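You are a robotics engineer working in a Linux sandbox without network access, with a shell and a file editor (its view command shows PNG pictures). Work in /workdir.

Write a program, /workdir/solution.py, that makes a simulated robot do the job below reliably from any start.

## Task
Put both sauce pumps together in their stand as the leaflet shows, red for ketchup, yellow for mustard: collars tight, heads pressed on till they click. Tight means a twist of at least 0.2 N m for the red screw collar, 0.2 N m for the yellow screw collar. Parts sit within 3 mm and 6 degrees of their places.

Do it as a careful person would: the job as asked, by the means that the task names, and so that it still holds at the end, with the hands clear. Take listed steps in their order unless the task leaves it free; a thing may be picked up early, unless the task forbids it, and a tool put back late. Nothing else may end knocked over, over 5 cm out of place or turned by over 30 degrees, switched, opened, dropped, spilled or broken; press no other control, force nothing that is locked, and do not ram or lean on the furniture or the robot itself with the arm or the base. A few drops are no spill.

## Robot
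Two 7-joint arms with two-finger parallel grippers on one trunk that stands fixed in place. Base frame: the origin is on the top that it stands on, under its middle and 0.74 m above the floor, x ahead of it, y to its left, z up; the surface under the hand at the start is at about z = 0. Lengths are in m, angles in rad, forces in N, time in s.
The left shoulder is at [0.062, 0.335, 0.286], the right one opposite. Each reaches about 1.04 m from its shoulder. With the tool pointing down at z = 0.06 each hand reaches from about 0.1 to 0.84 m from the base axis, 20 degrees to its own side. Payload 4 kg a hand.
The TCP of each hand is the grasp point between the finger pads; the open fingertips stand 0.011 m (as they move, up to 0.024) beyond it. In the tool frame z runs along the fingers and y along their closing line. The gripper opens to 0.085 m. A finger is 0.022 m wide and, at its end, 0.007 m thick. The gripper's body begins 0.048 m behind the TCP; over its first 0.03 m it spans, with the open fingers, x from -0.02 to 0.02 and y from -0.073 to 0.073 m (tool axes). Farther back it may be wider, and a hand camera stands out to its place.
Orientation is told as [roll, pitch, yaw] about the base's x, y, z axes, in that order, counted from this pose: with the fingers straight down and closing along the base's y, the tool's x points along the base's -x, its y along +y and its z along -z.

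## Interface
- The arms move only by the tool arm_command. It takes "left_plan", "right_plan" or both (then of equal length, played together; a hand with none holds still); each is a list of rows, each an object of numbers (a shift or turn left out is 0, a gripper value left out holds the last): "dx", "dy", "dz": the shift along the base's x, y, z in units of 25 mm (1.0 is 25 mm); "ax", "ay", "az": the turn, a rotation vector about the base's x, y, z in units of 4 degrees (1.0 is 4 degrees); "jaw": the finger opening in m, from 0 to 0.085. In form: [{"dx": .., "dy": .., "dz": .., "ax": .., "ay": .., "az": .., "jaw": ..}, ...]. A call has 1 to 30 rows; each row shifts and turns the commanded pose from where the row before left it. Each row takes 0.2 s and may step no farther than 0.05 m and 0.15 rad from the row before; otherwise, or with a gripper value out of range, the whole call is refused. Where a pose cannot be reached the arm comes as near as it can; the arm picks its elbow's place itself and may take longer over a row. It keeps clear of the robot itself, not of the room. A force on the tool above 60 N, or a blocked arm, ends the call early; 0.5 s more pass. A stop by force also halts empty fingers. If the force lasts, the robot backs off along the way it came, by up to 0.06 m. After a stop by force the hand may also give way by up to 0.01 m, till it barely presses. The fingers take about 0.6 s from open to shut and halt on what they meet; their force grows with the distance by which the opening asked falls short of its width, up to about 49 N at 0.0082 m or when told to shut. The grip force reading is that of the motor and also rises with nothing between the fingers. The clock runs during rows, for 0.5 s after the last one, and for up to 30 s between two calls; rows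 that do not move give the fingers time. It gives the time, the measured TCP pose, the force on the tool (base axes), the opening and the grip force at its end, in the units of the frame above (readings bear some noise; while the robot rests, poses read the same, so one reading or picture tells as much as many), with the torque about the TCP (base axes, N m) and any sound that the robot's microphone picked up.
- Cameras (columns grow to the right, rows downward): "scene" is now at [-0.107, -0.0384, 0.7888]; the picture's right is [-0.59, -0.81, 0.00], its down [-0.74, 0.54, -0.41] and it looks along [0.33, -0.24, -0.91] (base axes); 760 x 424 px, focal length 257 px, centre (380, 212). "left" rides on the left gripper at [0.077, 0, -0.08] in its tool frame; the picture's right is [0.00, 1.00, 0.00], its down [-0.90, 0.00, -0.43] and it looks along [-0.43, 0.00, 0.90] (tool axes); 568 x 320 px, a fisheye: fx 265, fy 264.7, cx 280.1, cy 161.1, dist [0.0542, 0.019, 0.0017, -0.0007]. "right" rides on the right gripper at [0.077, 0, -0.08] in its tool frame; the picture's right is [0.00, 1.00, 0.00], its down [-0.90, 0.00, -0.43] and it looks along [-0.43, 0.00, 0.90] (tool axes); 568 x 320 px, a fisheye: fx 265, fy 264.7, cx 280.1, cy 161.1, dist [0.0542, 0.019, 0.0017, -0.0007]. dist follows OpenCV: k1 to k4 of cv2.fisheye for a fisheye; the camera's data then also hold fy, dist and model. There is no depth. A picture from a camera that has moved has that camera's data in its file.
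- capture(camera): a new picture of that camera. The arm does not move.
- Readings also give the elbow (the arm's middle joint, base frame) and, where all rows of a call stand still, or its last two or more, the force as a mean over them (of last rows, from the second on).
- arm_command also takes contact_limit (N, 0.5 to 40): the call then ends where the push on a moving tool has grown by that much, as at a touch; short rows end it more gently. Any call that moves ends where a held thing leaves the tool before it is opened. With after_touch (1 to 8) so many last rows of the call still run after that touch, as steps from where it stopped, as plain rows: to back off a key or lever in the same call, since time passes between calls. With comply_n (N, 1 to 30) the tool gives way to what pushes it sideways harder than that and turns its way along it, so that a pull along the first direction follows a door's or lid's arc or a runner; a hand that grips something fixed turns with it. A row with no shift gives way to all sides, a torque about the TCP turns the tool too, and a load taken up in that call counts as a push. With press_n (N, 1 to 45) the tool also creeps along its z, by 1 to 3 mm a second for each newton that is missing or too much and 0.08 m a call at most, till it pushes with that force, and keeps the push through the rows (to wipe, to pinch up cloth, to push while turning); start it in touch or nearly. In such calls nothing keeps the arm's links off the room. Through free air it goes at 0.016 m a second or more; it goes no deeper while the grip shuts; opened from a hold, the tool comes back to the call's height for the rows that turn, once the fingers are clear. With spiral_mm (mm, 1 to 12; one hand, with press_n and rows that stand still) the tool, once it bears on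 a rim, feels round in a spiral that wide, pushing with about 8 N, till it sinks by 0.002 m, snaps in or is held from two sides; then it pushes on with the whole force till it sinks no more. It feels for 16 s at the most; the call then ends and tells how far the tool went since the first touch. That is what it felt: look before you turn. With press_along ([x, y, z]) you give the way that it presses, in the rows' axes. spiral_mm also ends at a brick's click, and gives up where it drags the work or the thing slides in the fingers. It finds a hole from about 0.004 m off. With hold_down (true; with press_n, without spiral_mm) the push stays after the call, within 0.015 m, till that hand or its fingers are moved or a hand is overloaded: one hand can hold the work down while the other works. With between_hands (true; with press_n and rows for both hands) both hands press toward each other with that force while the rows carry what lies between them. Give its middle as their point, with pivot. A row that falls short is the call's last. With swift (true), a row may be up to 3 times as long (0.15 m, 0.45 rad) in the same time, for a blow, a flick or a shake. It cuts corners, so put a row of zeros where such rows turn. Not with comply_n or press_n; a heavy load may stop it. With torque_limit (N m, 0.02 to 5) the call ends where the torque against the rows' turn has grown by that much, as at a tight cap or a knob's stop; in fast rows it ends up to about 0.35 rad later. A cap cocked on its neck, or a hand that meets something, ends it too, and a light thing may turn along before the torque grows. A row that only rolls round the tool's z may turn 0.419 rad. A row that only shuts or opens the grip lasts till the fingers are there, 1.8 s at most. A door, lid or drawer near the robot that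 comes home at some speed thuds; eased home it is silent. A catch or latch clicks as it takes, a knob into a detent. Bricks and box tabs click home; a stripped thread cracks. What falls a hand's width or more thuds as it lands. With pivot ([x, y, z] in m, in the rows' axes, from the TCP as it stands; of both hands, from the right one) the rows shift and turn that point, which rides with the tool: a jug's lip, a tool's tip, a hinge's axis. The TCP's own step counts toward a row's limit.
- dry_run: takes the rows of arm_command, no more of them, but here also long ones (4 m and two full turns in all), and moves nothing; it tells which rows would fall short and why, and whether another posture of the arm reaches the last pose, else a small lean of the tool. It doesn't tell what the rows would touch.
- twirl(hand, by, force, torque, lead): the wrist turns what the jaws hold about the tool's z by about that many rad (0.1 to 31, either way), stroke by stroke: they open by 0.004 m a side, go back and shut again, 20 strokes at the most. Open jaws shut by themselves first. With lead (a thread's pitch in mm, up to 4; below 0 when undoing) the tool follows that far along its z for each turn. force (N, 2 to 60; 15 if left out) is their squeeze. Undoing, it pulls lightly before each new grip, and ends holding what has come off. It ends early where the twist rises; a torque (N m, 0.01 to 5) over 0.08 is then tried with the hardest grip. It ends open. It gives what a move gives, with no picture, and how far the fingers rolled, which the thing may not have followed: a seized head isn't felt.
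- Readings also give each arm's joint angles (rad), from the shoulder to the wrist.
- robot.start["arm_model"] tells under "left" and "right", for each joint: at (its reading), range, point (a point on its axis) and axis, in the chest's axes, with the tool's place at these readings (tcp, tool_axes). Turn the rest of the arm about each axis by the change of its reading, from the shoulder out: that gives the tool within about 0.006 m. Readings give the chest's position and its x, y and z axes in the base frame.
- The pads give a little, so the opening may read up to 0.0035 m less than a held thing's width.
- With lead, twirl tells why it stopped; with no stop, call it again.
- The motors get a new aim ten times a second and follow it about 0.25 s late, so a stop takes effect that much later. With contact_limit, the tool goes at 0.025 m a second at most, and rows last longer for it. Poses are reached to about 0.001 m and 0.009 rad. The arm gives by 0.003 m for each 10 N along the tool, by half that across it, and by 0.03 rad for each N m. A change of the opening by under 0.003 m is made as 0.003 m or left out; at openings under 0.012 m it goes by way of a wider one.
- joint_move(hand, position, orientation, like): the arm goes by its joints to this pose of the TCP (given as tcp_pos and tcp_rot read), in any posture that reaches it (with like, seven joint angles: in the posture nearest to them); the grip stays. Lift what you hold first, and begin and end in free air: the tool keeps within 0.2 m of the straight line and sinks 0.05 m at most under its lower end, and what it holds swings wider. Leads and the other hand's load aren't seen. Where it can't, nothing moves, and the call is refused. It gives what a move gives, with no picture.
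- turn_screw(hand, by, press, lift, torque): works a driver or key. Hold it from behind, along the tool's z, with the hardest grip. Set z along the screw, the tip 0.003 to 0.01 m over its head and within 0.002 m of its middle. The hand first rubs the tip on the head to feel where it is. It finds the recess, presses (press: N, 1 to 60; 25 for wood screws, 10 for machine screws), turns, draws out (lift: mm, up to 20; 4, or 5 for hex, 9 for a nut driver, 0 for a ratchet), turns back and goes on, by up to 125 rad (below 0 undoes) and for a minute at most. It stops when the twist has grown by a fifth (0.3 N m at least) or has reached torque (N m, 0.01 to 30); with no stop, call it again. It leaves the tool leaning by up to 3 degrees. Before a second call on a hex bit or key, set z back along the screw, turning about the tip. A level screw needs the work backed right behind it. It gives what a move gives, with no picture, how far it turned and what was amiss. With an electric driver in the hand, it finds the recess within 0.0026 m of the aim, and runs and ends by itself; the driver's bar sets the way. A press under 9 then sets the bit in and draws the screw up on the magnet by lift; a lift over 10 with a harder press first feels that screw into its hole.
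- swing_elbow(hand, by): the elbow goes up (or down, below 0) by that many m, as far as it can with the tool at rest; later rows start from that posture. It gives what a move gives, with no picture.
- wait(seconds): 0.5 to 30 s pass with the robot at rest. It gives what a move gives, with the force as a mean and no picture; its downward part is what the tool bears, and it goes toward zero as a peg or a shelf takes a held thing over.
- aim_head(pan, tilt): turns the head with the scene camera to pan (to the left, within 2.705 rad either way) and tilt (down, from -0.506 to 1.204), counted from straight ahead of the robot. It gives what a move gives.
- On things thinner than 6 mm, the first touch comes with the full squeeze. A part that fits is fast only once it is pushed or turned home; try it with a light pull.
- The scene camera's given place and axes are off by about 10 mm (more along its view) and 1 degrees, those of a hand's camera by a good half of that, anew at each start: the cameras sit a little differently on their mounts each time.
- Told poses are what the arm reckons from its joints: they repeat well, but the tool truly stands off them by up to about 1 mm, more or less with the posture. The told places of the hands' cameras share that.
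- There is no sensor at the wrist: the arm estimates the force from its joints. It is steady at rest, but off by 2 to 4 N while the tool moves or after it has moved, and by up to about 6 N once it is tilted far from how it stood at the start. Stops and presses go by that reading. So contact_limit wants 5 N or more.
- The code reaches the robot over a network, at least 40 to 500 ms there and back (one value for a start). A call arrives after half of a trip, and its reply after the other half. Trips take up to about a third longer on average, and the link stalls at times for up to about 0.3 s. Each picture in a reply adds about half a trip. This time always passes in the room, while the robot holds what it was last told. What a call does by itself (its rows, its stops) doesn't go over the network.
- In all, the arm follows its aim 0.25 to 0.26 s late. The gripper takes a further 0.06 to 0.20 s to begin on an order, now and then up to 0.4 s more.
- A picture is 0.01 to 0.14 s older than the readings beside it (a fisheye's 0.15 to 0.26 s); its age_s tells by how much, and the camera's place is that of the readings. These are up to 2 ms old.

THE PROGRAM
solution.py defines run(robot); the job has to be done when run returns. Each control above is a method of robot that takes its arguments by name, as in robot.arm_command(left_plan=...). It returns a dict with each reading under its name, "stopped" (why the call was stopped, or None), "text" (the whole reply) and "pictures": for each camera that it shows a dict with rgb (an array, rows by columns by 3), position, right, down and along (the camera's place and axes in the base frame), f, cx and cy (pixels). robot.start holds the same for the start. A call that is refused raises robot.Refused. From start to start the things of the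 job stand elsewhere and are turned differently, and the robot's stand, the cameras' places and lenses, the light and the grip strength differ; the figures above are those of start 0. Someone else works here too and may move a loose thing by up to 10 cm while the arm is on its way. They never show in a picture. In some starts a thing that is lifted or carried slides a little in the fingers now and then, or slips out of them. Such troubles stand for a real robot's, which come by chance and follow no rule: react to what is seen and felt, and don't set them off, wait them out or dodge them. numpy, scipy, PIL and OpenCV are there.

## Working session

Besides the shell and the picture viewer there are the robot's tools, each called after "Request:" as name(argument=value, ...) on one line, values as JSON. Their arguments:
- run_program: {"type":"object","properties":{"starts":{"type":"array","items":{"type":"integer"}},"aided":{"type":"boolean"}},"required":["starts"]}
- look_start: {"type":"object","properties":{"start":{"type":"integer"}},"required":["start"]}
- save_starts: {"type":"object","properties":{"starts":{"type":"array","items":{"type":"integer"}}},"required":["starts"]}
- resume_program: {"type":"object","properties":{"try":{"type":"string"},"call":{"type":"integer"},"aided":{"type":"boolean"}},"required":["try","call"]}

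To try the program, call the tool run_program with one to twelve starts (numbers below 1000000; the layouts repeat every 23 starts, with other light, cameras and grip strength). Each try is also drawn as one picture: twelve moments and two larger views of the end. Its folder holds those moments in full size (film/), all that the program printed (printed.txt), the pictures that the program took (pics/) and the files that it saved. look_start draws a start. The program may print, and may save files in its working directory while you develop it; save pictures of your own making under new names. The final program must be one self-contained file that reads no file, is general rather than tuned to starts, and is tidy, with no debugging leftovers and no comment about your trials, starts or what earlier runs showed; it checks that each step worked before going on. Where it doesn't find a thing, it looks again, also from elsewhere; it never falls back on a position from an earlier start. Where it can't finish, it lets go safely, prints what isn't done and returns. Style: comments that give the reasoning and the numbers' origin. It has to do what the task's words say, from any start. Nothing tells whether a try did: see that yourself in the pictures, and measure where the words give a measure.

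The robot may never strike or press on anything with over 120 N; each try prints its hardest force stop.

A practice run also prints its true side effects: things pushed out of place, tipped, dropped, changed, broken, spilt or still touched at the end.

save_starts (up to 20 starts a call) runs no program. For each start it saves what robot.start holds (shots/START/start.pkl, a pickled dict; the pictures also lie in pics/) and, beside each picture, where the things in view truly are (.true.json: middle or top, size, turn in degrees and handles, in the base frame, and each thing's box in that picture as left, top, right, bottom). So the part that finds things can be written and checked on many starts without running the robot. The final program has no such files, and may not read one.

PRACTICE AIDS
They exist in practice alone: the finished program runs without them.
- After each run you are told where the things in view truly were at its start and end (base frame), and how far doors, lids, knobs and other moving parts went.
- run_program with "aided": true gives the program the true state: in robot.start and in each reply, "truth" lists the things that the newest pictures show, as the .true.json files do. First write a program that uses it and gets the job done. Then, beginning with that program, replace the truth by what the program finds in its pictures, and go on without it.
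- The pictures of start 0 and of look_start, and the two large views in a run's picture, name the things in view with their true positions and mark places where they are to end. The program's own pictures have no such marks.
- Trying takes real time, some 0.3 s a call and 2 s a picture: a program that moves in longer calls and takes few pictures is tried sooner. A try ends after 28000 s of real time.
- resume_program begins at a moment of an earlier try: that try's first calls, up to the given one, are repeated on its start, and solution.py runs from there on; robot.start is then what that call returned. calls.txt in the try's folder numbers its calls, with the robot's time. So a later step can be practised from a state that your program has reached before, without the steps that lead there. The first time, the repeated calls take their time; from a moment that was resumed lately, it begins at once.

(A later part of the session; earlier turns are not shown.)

View /workdir/tmp/a.png

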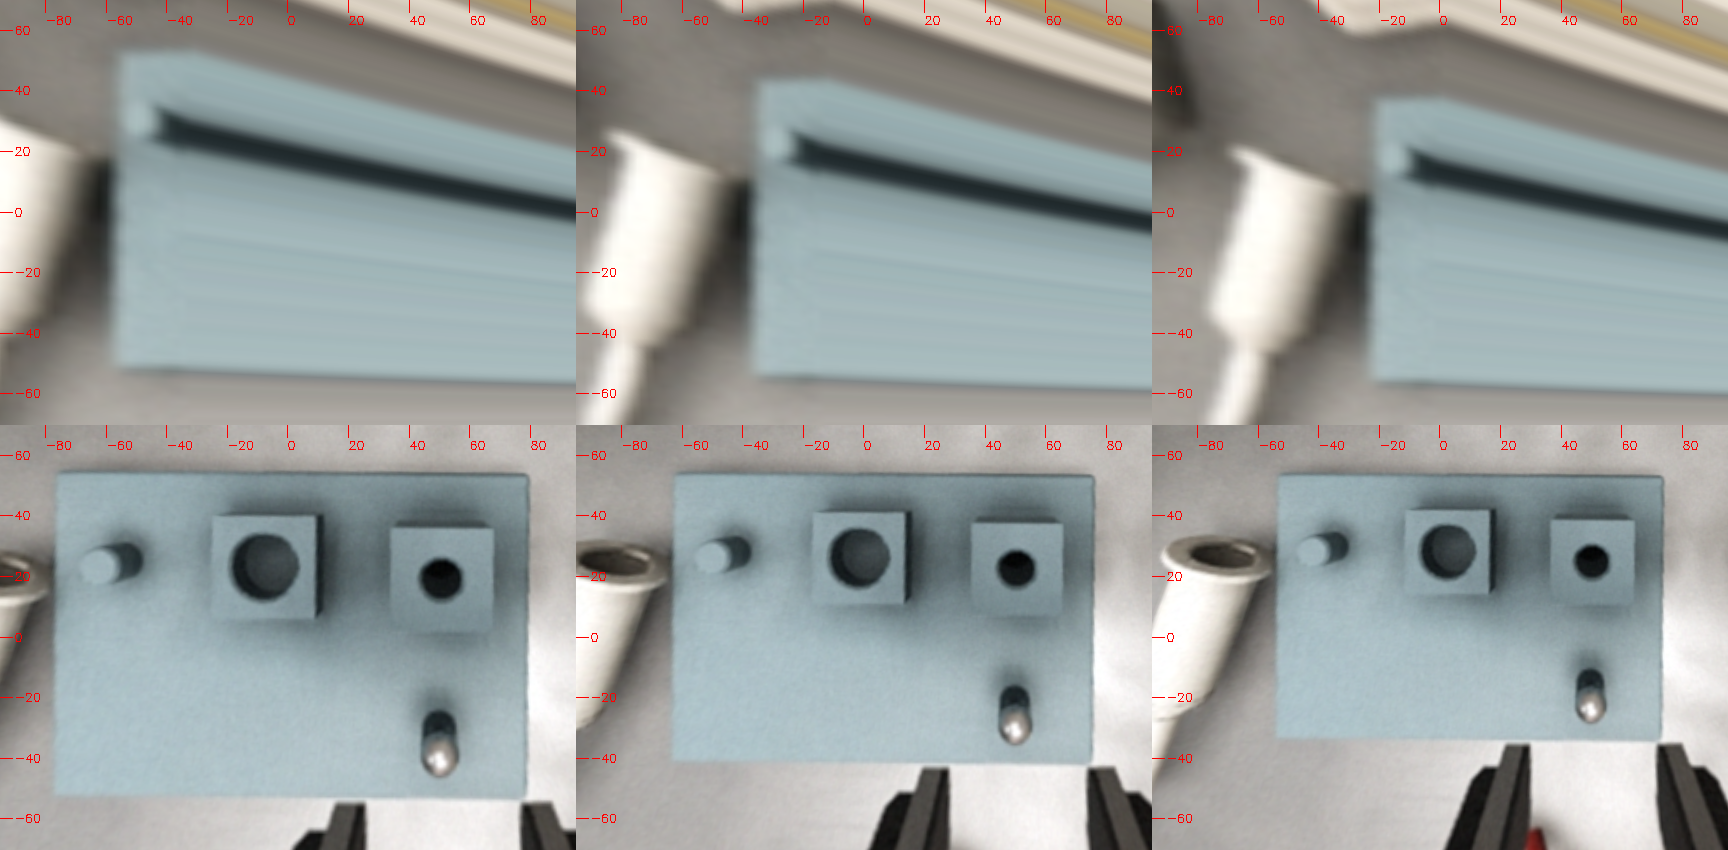

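```bash
cd /workdir && ls -la . src dev && cat src/00_head.py src/10_solids.py
```

```text
.:
total 80
drwxr-xr-x  9 agent agent  4096 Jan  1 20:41 .
drwxr-xr-x 22 root  root   4096 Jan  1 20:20 ..
drwxr-xr-x  2 agent agent  4096 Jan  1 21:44 dev
drwxr-xr-x  2 agent agent  4096 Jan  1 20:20 pics
drwxr-xr-x 35 agent agent  4096 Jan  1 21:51 runs
drwxr-xr-x 25 agent agent  4096 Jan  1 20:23 shots
-rw-r--r--  1 agent agent 36147 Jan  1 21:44 solution.py
drwxr-xr-x  2 agent agent  4096 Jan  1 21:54 src
drwxr-xr-x  3 agent agent  4096 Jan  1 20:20 start0
drwxr-xr-x  2 agent agent  4096 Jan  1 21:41 tmp

dev:
total 52
drwxr-xr-x 2 agent agent 4096 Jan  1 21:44 .
drwxr-xr-x 9 agent agent 4096 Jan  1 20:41 ..
-rw-r--r-- 1 agent agent 2519 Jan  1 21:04 base0.py
-rw-r--r-- 1 agent agent 3674 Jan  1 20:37 cal0.py
-rw-r--r-- 1 agent agent 4023 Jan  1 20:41 dims.py
-rw-r--r-- 1 agent agent 4293 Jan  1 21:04 kin0.py
-rw-r--r-- 1 agent agent 1074 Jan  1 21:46 lib.py
-rw-r--r-- 1 agent agent  683 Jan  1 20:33 mont.py
-rw-r--r-- 1 agent agent 1133 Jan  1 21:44 rec.py
-rw-r--r-- 1 agent agent  339 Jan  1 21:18 res0.py
-rw-r--r-- 1 agent agent 1645 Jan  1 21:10 st3.py
-rw-r--r-- 1 agent agent  820 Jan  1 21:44 survey0.py

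src:
total 60
drwxr-xr-x 2 agent agent  4096 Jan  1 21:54 .
drwxr-xr-x 9 agent agent  4096 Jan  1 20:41 ..
-rw-r--r-- 1 agent agent  2682 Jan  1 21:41 00_head.py
-rw-r--r-- 1 agent agent  6731 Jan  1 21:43 10_solids.py
-rw-r--r-- 1 agent agent  4129 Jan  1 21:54 20_view.py
-rw-r--r-- 1 agent agent  2487 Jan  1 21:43 30_things.py
-rw-r--r-- 1 agent agent  7850 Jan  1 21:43 40_arm.py
-rw-r--r-- 1 agent agent  8025 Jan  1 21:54 50_fit.py
-rw-r--r-- 1 agent agent 10970 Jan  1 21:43 60_hand.py
"""Assemble two sauce pumps in their stand."""
import functools
import itertools

import cv2
import numpy as np
from scipy import ndimage
from scipy.optimize import least_squares
from scipy.spatial import cKDTree
from scipy.spatial.transform import Rotation

MM = 1e-3
DEG = np.pi / 180
EX, EY, EZ = np.eye(3)
TOOL_DOWN = np.diag([-1.0, 1.0, -1.0])  # the tool's axes at roll = pitch = yaw = 0
HANDS = ("left", "right")


# ---------------------------------------------------------------- small maths

def unit(v):
    v = np.asarray(v, float)
    return v / (np.linalg.norm(v, axis=-1, keepdims=True) + 1e-12)


def turn(vector):
    return Rotation.from_rotvec(vector).as_matrix()


def turn_vector(matrix):
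    return Rotation.from_matrix(matrix).as_rotvec()


def turn_onto(a, b):
    """The smallest rotation that takes direction a to direction b."""
    axis = np.cross(a, b)
    if np.linalg.norm(axis) < 1e-9:
        axis = np.cross(a, [0.6, 0.8, 0.0] if abs(a[2]) > 0.5 else EZ)
    return turn(unit(axis) * np.arccos(np.clip(unit(a) @ unit(b), -1, 1)))


def orthonormal(matrix):
    u, _, vt = np.linalg.svd(matrix)
    return u @ vt


class Pose:
    """A rigid placement: origin p and axes (the columns of R)."""

    def __init__(self, p=(0, 0, 0), R=None):
        self.p = np.array(p, float)
        self.R = np.eye(3) if R is None else np.array(R, float)

    @staticmethod
    def flat(x, y, z=0.0, yaw=0.0):
        return Pose((x, y, z), turn(EZ * yaw))

    def __call__(self, points):
        return np.asarray(points, float) @ self.R.T + self.p

    def __matmul__(self, other):
        return Pose(self(other.p), self.R @ other.R)

    def local(self, points):
        return (np.asarray(points, float) - self.p) @ self.R

    def inverse(self):
        return Pose(-self.p @ self.R, self.R.T)

    def shifted(self, by):
        return Pose(self.p + by, self.R)

    def turned(self, vector, about=None):
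        about = self.p if about is None else about
        R = turn(vector)
        return Pose(about + R @ (self.p - about), R @ self.R)

    def towards(self, other, share):
        R = turn(share * turn_vector(other.R @ self.R.T)) @ self.R
        return Pose(self.p + share * (other.p - self.p), R)

    def apart(self, other):
        """Distance and angle to another pose."""
        return np.linalg.norm(other.p - self.p), np.linalg.norm(turn_vector(other.R @ self.R.T))

    @property
    def axis(self):
        return self.R[:, 2]

    @property
    def tilt(self):
        return np.arccos(np.clip(self.R[2, 2], -1, 1))

    @property
    def yaw(self):
        return np.arctan2(self.R[1, 0] - self.R[0, 1], self.R[0, 0] + self.R[1, 1])


# ---------------------------------------------------------------- solids

class Solid:
    """A prism along its z with half widths a, b and corner radius r; a = b = r is a cylinder.

    `hole` is a solid cut out of it. `rims` names the outlines that show as edges in a
    picture: t(op), b(ottom), s(ides), or o for the outline of a sphere.
    """

    def __init__(self, a, b, r, z0, z1, at=None, hole=None, rims="tbs"):
        self.a, self.b, self.r, self.z0, self.z1 = a, b, r, z0, z1
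        self.at, self.hole, self.rims = at or Pose(), hole, rims
        self.round = r >= max(a, b)

    def _distance(self, q):
        dx, dy = np.abs(q[..., 0]) - self.a + self.r, np.abs(q[..., 1]) - self.b + self.r
        side = np.hypot(dx.clip(0), dy.clip(0)) + np.maximum(dx, dy).clip(None, 0) - self.r
        dz = np.maximum(self.z0 - q[..., 2], q[..., 2] - self.z1)
        return np.hypot(side.clip(0), dz.clip(0)) + np.maximum(side, dz).clip(None, 0)

    def distance(self, points):
        """Signed distance to the material; an open hole is taken to run on beyond its mouth."""
        q = self.at.local(points)
        d = self._distance(q)
        if self.hole:
            h = self.hole
            bore = Solid(h.a, h.b, h.r, h.z0 - (h.z0 <= self.z0), h.z1 + (h.z1 >= self.z1))
            inside = -bore._distance(q)
            d = np.where((d > 0) & (inside > 0), np.hypot(d, inside), np.maximum(d, inside))
        return d

    def _span(self, q, d):
        """Where the rays q + t d enter and leave the prism."""
        d = np.where(np.abs(d) < 1e-9, 1e-9, d)
        t0 = (np.array([-self.a, -self.b, self.z0]) - q) / d
        t1 = (np.array([self.a, self.b, self.z1]) - q) / d
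        enter, leave = np.minimum(t0, t1).max(-1), np.maximum(t0, t1).min(-1)
        if self.round:
            dd = d[..., 0] ** 2 + d[..., 1] ** 2
            mid = -(q[..., 0] * d[..., 0] + q[..., 1] * d[..., 1]) / dd
            half = np.sqrt((mid ** 2 - (q[..., 0] ** 2 + q[..., 1] ** 2 - self.a ** 2) / dd).clip(0))
            enter, leave = np.maximum(enter, mid - half), np.minimum(leave, mid + half)
        return enter, leave

    def crossed(self, points, eye):
        """The length of material on the way from each point to the eye."""
        q = self.at.local(points)
        d = self.at.local(eye) - q
        far = np.linalg.norm(d, axis=-1)
        d = d / far[..., None]
        enter, leave = self._span(q, d)
        enter, leave = enter.clip(0), np.minimum(leave, far)
        length = (leave - enter).clip(0)
        if self.hole:
            h0, h1 = self.hole._span(q, d)
            length = length - (np.minimum(leave, h1) - np.maximum(enter, h0)).clip(0)
        return length

    @functools.lru_cache(maxsize=None)
    def outline(self, step):
        """Points round the cross-section, about `step` apart, and their outward normals, both at z = 0."""
        points, normals = [], []
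        a, b = self.a - self.r, self.b - self.r
        for k, (sx, sy) in enumerate(((1, 1), (-1, 1), (-1, -1), (1, -1))):
            n = max(int(1.57 * self.r / step + 0.5), 3 * self.round)
            angle = (k + (np.arange(n) + 0.5) / max(n, 1)) * np.pi / 2
            arc = np.outer(np.cos(angle), EX) + np.outer(np.sin(angle), EY)
            points.append([sx * a, sy * b, 0] + self.r * arc)
            normals.append(arc)
            n = int(2 * (b if k % 2 else a) / step + 0.37)
            normal, half = (sx * EX, b * EY) if k % 2 else (sy * EY, a * EX)
            points.append(normal * [self.a, self.b, 0] + np.outer((2 * np.arange(n) + 1) / max(n, 1) - 1, half))
            normals.append(np.tile(normal, (n, 1)))
        return np.vstack(points), np.vstack(normals)

    def skin(self, step):
        """Points spread over the outer wall."""
        heights = np.linspace(self.z0, self.z1, int((self.z1 - self.z0) / step) + 2)
        return self.at(np.vstack([self.outline(step)[0] + z * EZ for z in heights]))

    def edges(self, eye, step, is_hole=False):
        """What shows as an edge from the eye: points, tangents, outward normals and whether an end face lies inside."""
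        eye = self.at.local(eye)
        ring, normal = self.outline(step)
        around, normal = np.cross(EZ, normal), -normal if is_hole else normal
        found = [(np.zeros((0, 3)), EZ, EZ, False)]
        if "o" in self.rims:
            middle = EZ * (self.z0 + self.z1) / 2
            face = turn_onto(EZ, unit(eye - middle)).T
            found.append((middle + ring @ face, around @ face, normal @ face, False))
        if "t" in self.rims:
            found.append((ring + self.z1 * EZ, around, normal, eye[2] > self.z1))
        if "b" in self.rims:
            found.append((ring + self.z0 * EZ, around, normal, False))
        if "s" in self.rims:
            n = int((self.z1 - self.z0) / step + 0.37)
            line = np.outer(self.z0 + (self.z1 - self.z0) * (np.arange(n) + 0.5) / max(n, 1), EZ)
            found += [(foot + line, EZ, outward, False) for foot, outward in self._side_lines(eye * [1, 1, 0])]
        found = [(p, np.broadcast_to(t, p.shape), np.broadcast_to(n, p.shape), np.full(len(p), lit))
                 for p, t, n, lit in found]
        if self.hole:
            found.append(self.hole.edges(eye, step, True))
        points, tangents, normals, lit = map(np.concatenate, zip(*found))
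        return self.at(points), tangents @ self.at.R.T, normals @ self.at.R.T, lit

    def _side_lines(self, eye):
        """The upright edges: sharp corners, or where the line of sight grazes a rounded one."""
        for sign in np.array([[1, 1, 0], [-1, 1, 0], [-1, -1, 0], [1, -1, 0]]):
            centre = sign * [self.a - self.r, self.b - self.r, 0]
            away = eye - centre
            if self.r == 0:
                yield centre, unit(sign)
            elif np.linalg.norm(away) > self.r:
                for side in (-1, 1):
                    angle = np.arctan2(away[1], away[0]) + side * np.arccos(self.r / np.linalg.norm(away))
                    normal = np.array([np.cos(angle), np.sin(angle), 0])
                    if (normal * sign)[:2].min() > 0:
                        yield centre + self.r * normal, normal


def box(w, d, z0, z1, r=0.0, x=0.0, y=0.0, **more):
    """A box of width w and depth d, all in mm."""
    return Solid(w / 2 * MM, d / 2 * MM, r * MM, z0 * MM, z1 * MM, Pose((x * MM, y * MM, 0)), **more)


def cylinder(diameter, z0, z1, **more):
    return box(diameter, diameter, z0, z1, diameter / 2, **more)


def rod(diameter, start, end):
    way = np.subtract(end, start)
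    solid = cylinder(diameter, 0, np.linalg.norm(way), rims="s")
    solid.at = Pose(np.multiply(start, MM), turn_onto(EZ, unit(way)))
    return solid
```

```bash
cd /workdir && cat src/20_view.py src/30_things.py src/40_arm.py
```

```text
# ---------------------------------------------------------------- pictures

class View:
    """A picture with its camera. `mount` corrects the told camera pose, in the camera's axes."""

    def __init__(self, picture, camera, mount=None):
        self.camera, self.rgb = camera, np.asarray(picture["rgb"], np.uint8)
        axes = np.array([picture["right"], picture["down"], picture["along"]]).T
        self.told = Pose(picture["position"], orthonormal(axes))
        self.pose = self.told @ (mount or Pose())
        self.focal = np.array([picture["f"], picture.get("fy", picture["f"])])
        self.centre = np.array([picture["cx"], picture["cy"]])
        self.fisheye = picture["dist"] if picture.get("model") == "fisheye" else None
        self.size = np.array(self.rgb.shape[1::-1])
        self.smooth = cv2.GaussianBlur(self.rgb.astype(np.float32), (0, 0), 0.6)
        self.free = np.ones(self.rgb.shape[:2], np.float32)  # 0 where the robot hides the room

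    def _stretch(self, angle):
        k, a2 = self.fisheye, angle * angle
        return 1 + a2 * (k[0] + a2 * (k[1] + a2 * (k[2] + a2 * k[3])))

    def project(self, points):
        q = self.pose.local(points)
        if self.fisheye is None:
            return q[..., :2] / q[..., 2:].clip(1e-3) * self.focal + self.centre
        off = np.hypot(q[..., 0], q[..., 1]) + 1e-12
        angle = np.arctan2(off, q[..., 2]).clip(0, 1.6)
        return q[..., :2] * (angle * self._stretch(angle) / off)[..., None] * self.focal + self.centre

    def rays(self, pixels):
        m = (np.asarray(pixels, float) - self.centre) / self.focal
        off = np.linalg.norm(m, axis=-1) + 1e-12
        angle = np.arctan(off)
        if self.fisheye is not None:
            for _ in range(12):
                angle = off / self._stretch(angle)
        return np.concatenate([m * (np.sin(angle) / off)[..., None], np.cos(angle)[..., None]], -1) @ self.pose.R.T

    def on_level(self, pixels, z):
        """Where the rays of these pixels meet the level z."""
        d = self.rays(pixels)
        return self.pose.p + d * ((z - self.pose.p[2]) / d[..., 2].clip(None, -1e-3))[..., None]

    def hide(self, balls):
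        """Mask what these spheres (rows of x, y, z, radius) cover."""
        q = self.pose.local(balls[:, :3])
        far = np.linalg.norm(q, axis=1)
        ahead = (q[:, 2] > 0.2 * far) & (far > 1.3 * balls[:, 3])
        radii = 1.1 * self.focal[0] * np.arcsin(balls[ahead, 3] / far[ahead]) + 2  # a fisheye widens them
        for pixel, radius in zip(self.project(balls[ahead, :3]).round().astype(int).tolist(), radii):
            cv2.circle(self.free, pixel, int(radius), 0, -1)

    def glitter(self):
        """How busy the picture is: a coil of bright wire has no outline, but it stands out in this."""
        grey = self.smooth.mean(2)
        busy = cv2.GaussianBlur(np.abs(grey - cv2.GaussianBlur(grey, (0, 0), 1.5)), (0, 0), 1.5)
        return np.dstack([40 * np.sqrt(busy)] * 3)

    def faces(self, thing):
        """Whether a thing may be in the picture."""
        q = self.pose.local(thing.middle)
        border = 1.3 * self.focal[0] * thing.kind.radius / np.linalg.norm(q)
        return q[2] > 0 and (np.abs(self.project(thing.middle) - self.size / 2) < self.size / 2 + border).all()

    def pixel_size(self, point):
        return np.linalg.norm(point - self.pose.p) / self.focal[0]

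    def shows(self, pixels, border=3):
        inside = ((pixels >= border) & (pixels <= self.size - 1 - border)).all(-1)
        return inside & (sample(self.free, pixels) > 0.99)


def sample(image, pixels):
    """Bilinear look-up of an array of pixel positions."""
    flat = np.asarray(pixels, np.float32).reshape(-1, 2)
    n, width = len(flat), 1024  # cv2.remap takes maps with sides under 32768
    flat = np.concatenate([flat, np.zeros((-n % width or width, 2), np.float32)]).reshape(-1, width, 2)
    values = cv2.remap(image, flat, None, cv2.INTER_LINEAR, borderMode=cv2.BORDER_REPLICATE)
    return values.reshape(-1, *image.shape[2:])[:n].reshape(*np.shape(pixels)[:-1], *image.shape[2:])



# ---------------------------------------------------------------- the things of the job

class Kind:
    """A shape. `symmetry` is how often it repeats in a turn about its z (0: it is round)."""

    def __init__(self, name, solids, symmetry=1):
        self.name, self.solids, self.symmetry = name, solids, symmetry
        self.skin = np.vstack([solid.skin(max(0.006, (solid.a + solid.b) / 8)) for solid in solids])
        self.middle = (self.skin.min(0) + self.skin.max(0)) / 2
        self.radius = np.linalg.norm(self.skin - self.middle, axis=1).max() + 0.005
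        self.height = self.skin[:, 2].max()


class Thing:
    def __init__(self, kind, pose=None, colour=None):
        self.kind, self.pose, self.colour = kind, pose or Pose(), colour

    def __str__(self):
        return f"{self.colour} {self.kind.name}" if self.colour in SAUCES else self.kind.name

    def at(self, pose):
        return Thing(self.kind, pose, self.colour)

    @property
    def middle(self):
        return self.pose(self.kind.middle)

    def distance(self, points):
        q = self.pose.local(points)
        return np.min([solid.distance(q) for solid in self.kind.solids], 0)

    def crossed(self, points, eye):
        q, eye = self.pose.local(points), self.pose.local(eye)
        return sum(solid.crossed(q, eye) for solid in self.kind.solids)


def clearance(balls, things, floor=0.0, enough=0.06):
    """For each set of spheres (..., sphere, 4) the room to the counter and to the things, up to `enough`."""
    centres, radii = balls[..., :3], balls[..., 3]
    room = np.minimum(centres[..., 2] - radii - floor, enough)
    low, high = centres.reshape(-1, 3).min(0), centres.reshape(-1, 3).max(0)
    for thing in things:
        middle, reach = thing.middle, thing.kind.radius + enough
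        if np.linalg.norm(middle - middle.clip(low, high)) < reach + radii.max():
            near = ((centres - middle) ** 2).sum(-1) < (reach + radii) ** 2
            room[near] = np.minimum(room[near], thing.distance(centres[near]) - radii[near])
    return room.min(-1)


def carried(balls, p, R):
    """Spheres given in a moving frame, for each of its positions p and axes R."""
    centres = balls[:, :3] @ R.transpose(0, 2, 1) + p[:, None]
    return np.dstack([centres, np.tile(balls[:, 3], (len(p), 1))])


SAUCES = ("red", "yellow")

# The mast of the head camera stands at the origin and leans back.
MAST = Thing(Kind("mast", [cylinder(125, 0, 120), box(260, 80, 0, 900, x=-80)]))


# ---------------------------------------------------------------- the arm's kinematics and bulk

OPEN = 0.085
CAMERA = Pose((0.077, 0, -0.08), orthonormal(np.transpose([[0, 1, 0], [-0.9, 0, -0.43], [-0.43, 0, 0.9]])))
UPPER_ARM_AND_FOREARM = 0.735  # shoulder to wrist, from the arm model
WRIST_TO_TCP = 0.31
LIMIT_MARGIN = 0.15  # nearer a joint limit the robot swings its elbow to escape it


def fingertip(gap):
    """How far the tips stand beyond the TCP. The fingers ride on 57.5 mm links: 11 mm open, 24 mm shut."""
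    return 0.0112 + np.sqrt(0.0575 ** 2 - (gap / 2 - 0.0057) ** 2) - 0.044


@functools.lru_cache(maxsize=None)
def gripper_balls(gap_mm):
    """The gripper with its cameras as spheres: rows of x, y, z, radius in the tool frame."""
    y, tip = gap_mm / 2, fingertip(gap_mm * MM) / MM
    knuckle, driver = (y + 25, tip - 52), (52 + 0.12 * gap_mm, -70 - 0.2 * gap_mm)
    links = [((-7, 0, 7), (y + 4, tip - 4), (y + 4, tip - 35), 4),  # pad
             ((-4, 4), (y + 9, tip - 11), (y + 10, tip - 35), 5),  # its backing
             ((-6, 6), (y + 10, tip - 45), knuckle, 9),
             ((-5, 5), knuckle, driver, 10),
             ((-12, 12), (y + 11, tip - 52), (15, -82), 8)]
    balls = [(x, side * along[0], along[1], radius)
             for xs, a, b, radius in links for x in xs for side in (-1, 1)
             for along in np.linspace(a, b, int(np.hypot(*np.subtract(a, b)) / radius / 1.3) + 2)]
    balls += [(0, side * 18, -73, 26) for side in (-1, 1)]  # palm
    balls += [(0, 0, z, 41) for z in (-105, -130, -160, -190)]
    balls += [(85, 0, -97, 30), (55, 0, -115, 25)]  # the hand camera and its bracket
    balls += [(55, y, -165, 26) for y in (-28, 0, 28)]  # the wrist's own camera housing
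    return np.array(balls) * MM


def gripper(gap):
    return gripper_balls(round(min(gap, OPEN) / MM))


class Arm:
    """Kinematics from the model that the robot tells at the start. All calls take batches of postures."""

    def __init__(self, start, name):
        model = start["arm_model"][name]
        chest = Pose(start["chest position"], orthonormal(np.transpose(start["chest axes"])))
        self.zero = np.array(model["at"])
        self.low, self.high = np.transpose(model["range"]) + [[LIMIT_MARGIN], [-LIMIT_MARGIN]]
        self.points, self.axes = chest(model["point"]), unit(model["axis"]) @ chest.R.T
        self.tool = chest @ Pose(model["tcp"], orthonormal(np.transpose(model["tool_axes"])))
        self.shoulder = np.append(self.points[0, :2], self.points[1, 2])
        # Random postures, looked up by where they put the wrist and the tool, seed the solver.
        library = np.random.default_rng(0).uniform(self.low, self.high, (120000, 7))
        p, R, joints, _ = self.forward(library)
        usable = (joints[:, 3, 2] > joints[:, [1, 5], 2].mean(1)) & (R[:, 2, 2] < 0.4) & (p[:, 2] < 0.6)
        self.library = library[usable]
        self.index = cKDTree(self._key(p[usable], R[usable]))

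    @staticmethod
    def _key(p, R):
        return np.hstack([p - WRIST_TO_TCP * R[:, :, 2], 0.25 * R[:, :, 2], 0.08 * R[:, :, 0]])

    def forward(self, q):
        """The TCP's position and axes, and a point on each joint with the joint's axis."""
        q = np.atleast_2d(q) - self.zero
        R, shift = np.tile(np.eye(3), (len(q), 1, 1)), np.zeros((len(q), 3))
        points, axes = np.empty((2, len(q), 7, 3))
        for i, (point, axis) in enumerate(zip(self.points, self.axes)):
            points[:, i], axes[:, i] = R @ point + shift, R @ axis
            cross, angle = np.cross(np.eye(3), axis), q[:, i, None, None]
            R = R @ (np.eye(3) + np.sin(angle) * cross + (1 - np.cos(angle)) * (cross @ cross))
            shift = points[:, i] - R @ point
        return R @ self.tool.p + shift, R @ self.tool.R, points, axes

    def pose(self, q):
        p, R, _, _ = self.forward(q)
        return Pose(p[0], R[0])

    def link_balls(self, q):
        """Spheres along the links from the shoulder to the gripper, as (postures, spheres, 4)."""
        _, _, joints, _ = self.forward(q)
        centres = [joints[:, a] + share * (joints[:, b] - joints[:, a])
                   for a, b, n in ((1, 3, 9), (3, 5, 7), (5, 6, 4)) for share in np.arange(n) / n]
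        radii = np.repeat([0.065, 0.055, 0.05], [10, 7, 3])  # the joints' housings bulge sideways
        return np.dstack([np.stack(centres, 1), np.tile(radii, (len(joints), 1))])

    def solve(self, p, R, q, rounds, near=None):
        """Damped least squares. With `near`, the spare freedom lifts the elbow and stays near that posture."""
        for k in range(rounds + 1):
            p1, R1, points, axes = self.forward(q)
            error = np.hstack([p - p1, 0.3 * turn_vector(R @ R1.transpose(0, 2, 1))])
            if k == rounds:
                return q, np.linalg.norm(error, axis=1)
            jacobian = np.dstack([np.cross(axes, p1[:, None] - points), 0.3 * axes])
            inverse = jacobian @ np.linalg.inv(jacobian.transpose(0, 2, 1) @ jacobian + 1e-4 * np.eye(6))
            step = (inverse @ error[..., None])[..., 0]
            if near is not None and k < rounds - 5:
                wish = 0.1 * (near - q).clip(-1, 1)
                wish[:, :3] += 4 * np.cross(axes[:, :3], points[:, 3:4] - points[:, :3])[..., 2]
                wish += 2 * ((self.low + 0.25 - q).clip(0) - (q - self.high + 0.25).clip(0))
                step += wish - (inverse @ (jacobian.transpose(0, 2, 1) @ wish[..., None]))[..., 0]
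            step *= np.minimum(1, 0.4 / np.abs(step).max(1).clip(1e-9))[:, None]
            q = (q + step).clip(self.low, self.high)

    def spans(self, pose):
        """A quick test that rules out poses beyond the arm's length."""
        return np.linalg.norm(pose.p - WRIST_TO_TCP * pose.axis - self.shoulder) < UPPER_ARM_AND_FOREARM - 0.003

    def postures(self, poses, near, seeds=10):
        """For each pose its postures as (cost, joint angles), the best first."""
        if not poses:
            return []
        p, R = np.array([pose.p for pose in poses]), np.array([pose.R for pose in poses])
        q = self.library[self.index.query(self._key(p, R), seeds)[1]]
        q[:, 0] = near
        q, error = self.solve(p.repeat(seeds, 0), R.repeat(seeds, 0), q.reshape(-1, 7), 24, near)
        _, _, joints, _ = self.forward(q)
        # The cost is about the seconds of travel, with more for a low elbow and for cramped joints.
        reach = unit(joints[:, 5] - self.shoulder)
        elbow = joints[:, 3] - self.shoulder
        sideways = 1 - unit(elbow - reach * (elbow * reach).sum(1)[:, None])[:, 2]
        cramped = (0.2 - np.minimum(q - self.low, self.high - q)).clip(0).sum(1)
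        cost = 2 * np.abs(q - near).max(1) + 0.5 * np.abs(q - near).sum(1) + 6 * sideways + 20 * cramped
        cost[error > 3e-4] = np.inf
        found = []
        for costs, angles in zip(cost.reshape(-1, seeds), q.reshape(-1, seeds, 7)):
            found.append([])
            for i in np.argsort(costs)[:np.isfinite(costs).sum()]:
                if all(np.abs(angles[i] - other).max() > 0.3 for _, other in found[-1]):
                    found[-1].append((costs[i], angles[i]))
        return found

    def follow(self, q, poses):
        """The postures that straight rows through these poses lead to; None where they would fall short."""
        path = [q]
        for pose in poses:
            start = self.pose(path[-1])
            n = int(np.dot(start.apart(pose), (1 / 0.02, 1 / 0.1))) + 1
            for between in (start.towards(pose, (k + 1) / n) for k in range(n)):
                q, error = self.solve(between.p[None], between.R[None], path[-1][None], 3)
                if error[0] > 1e-3 or np.abs(q[0] - path[-1]).max() > 0.35:
                    return None
                path.append(q[0])
```

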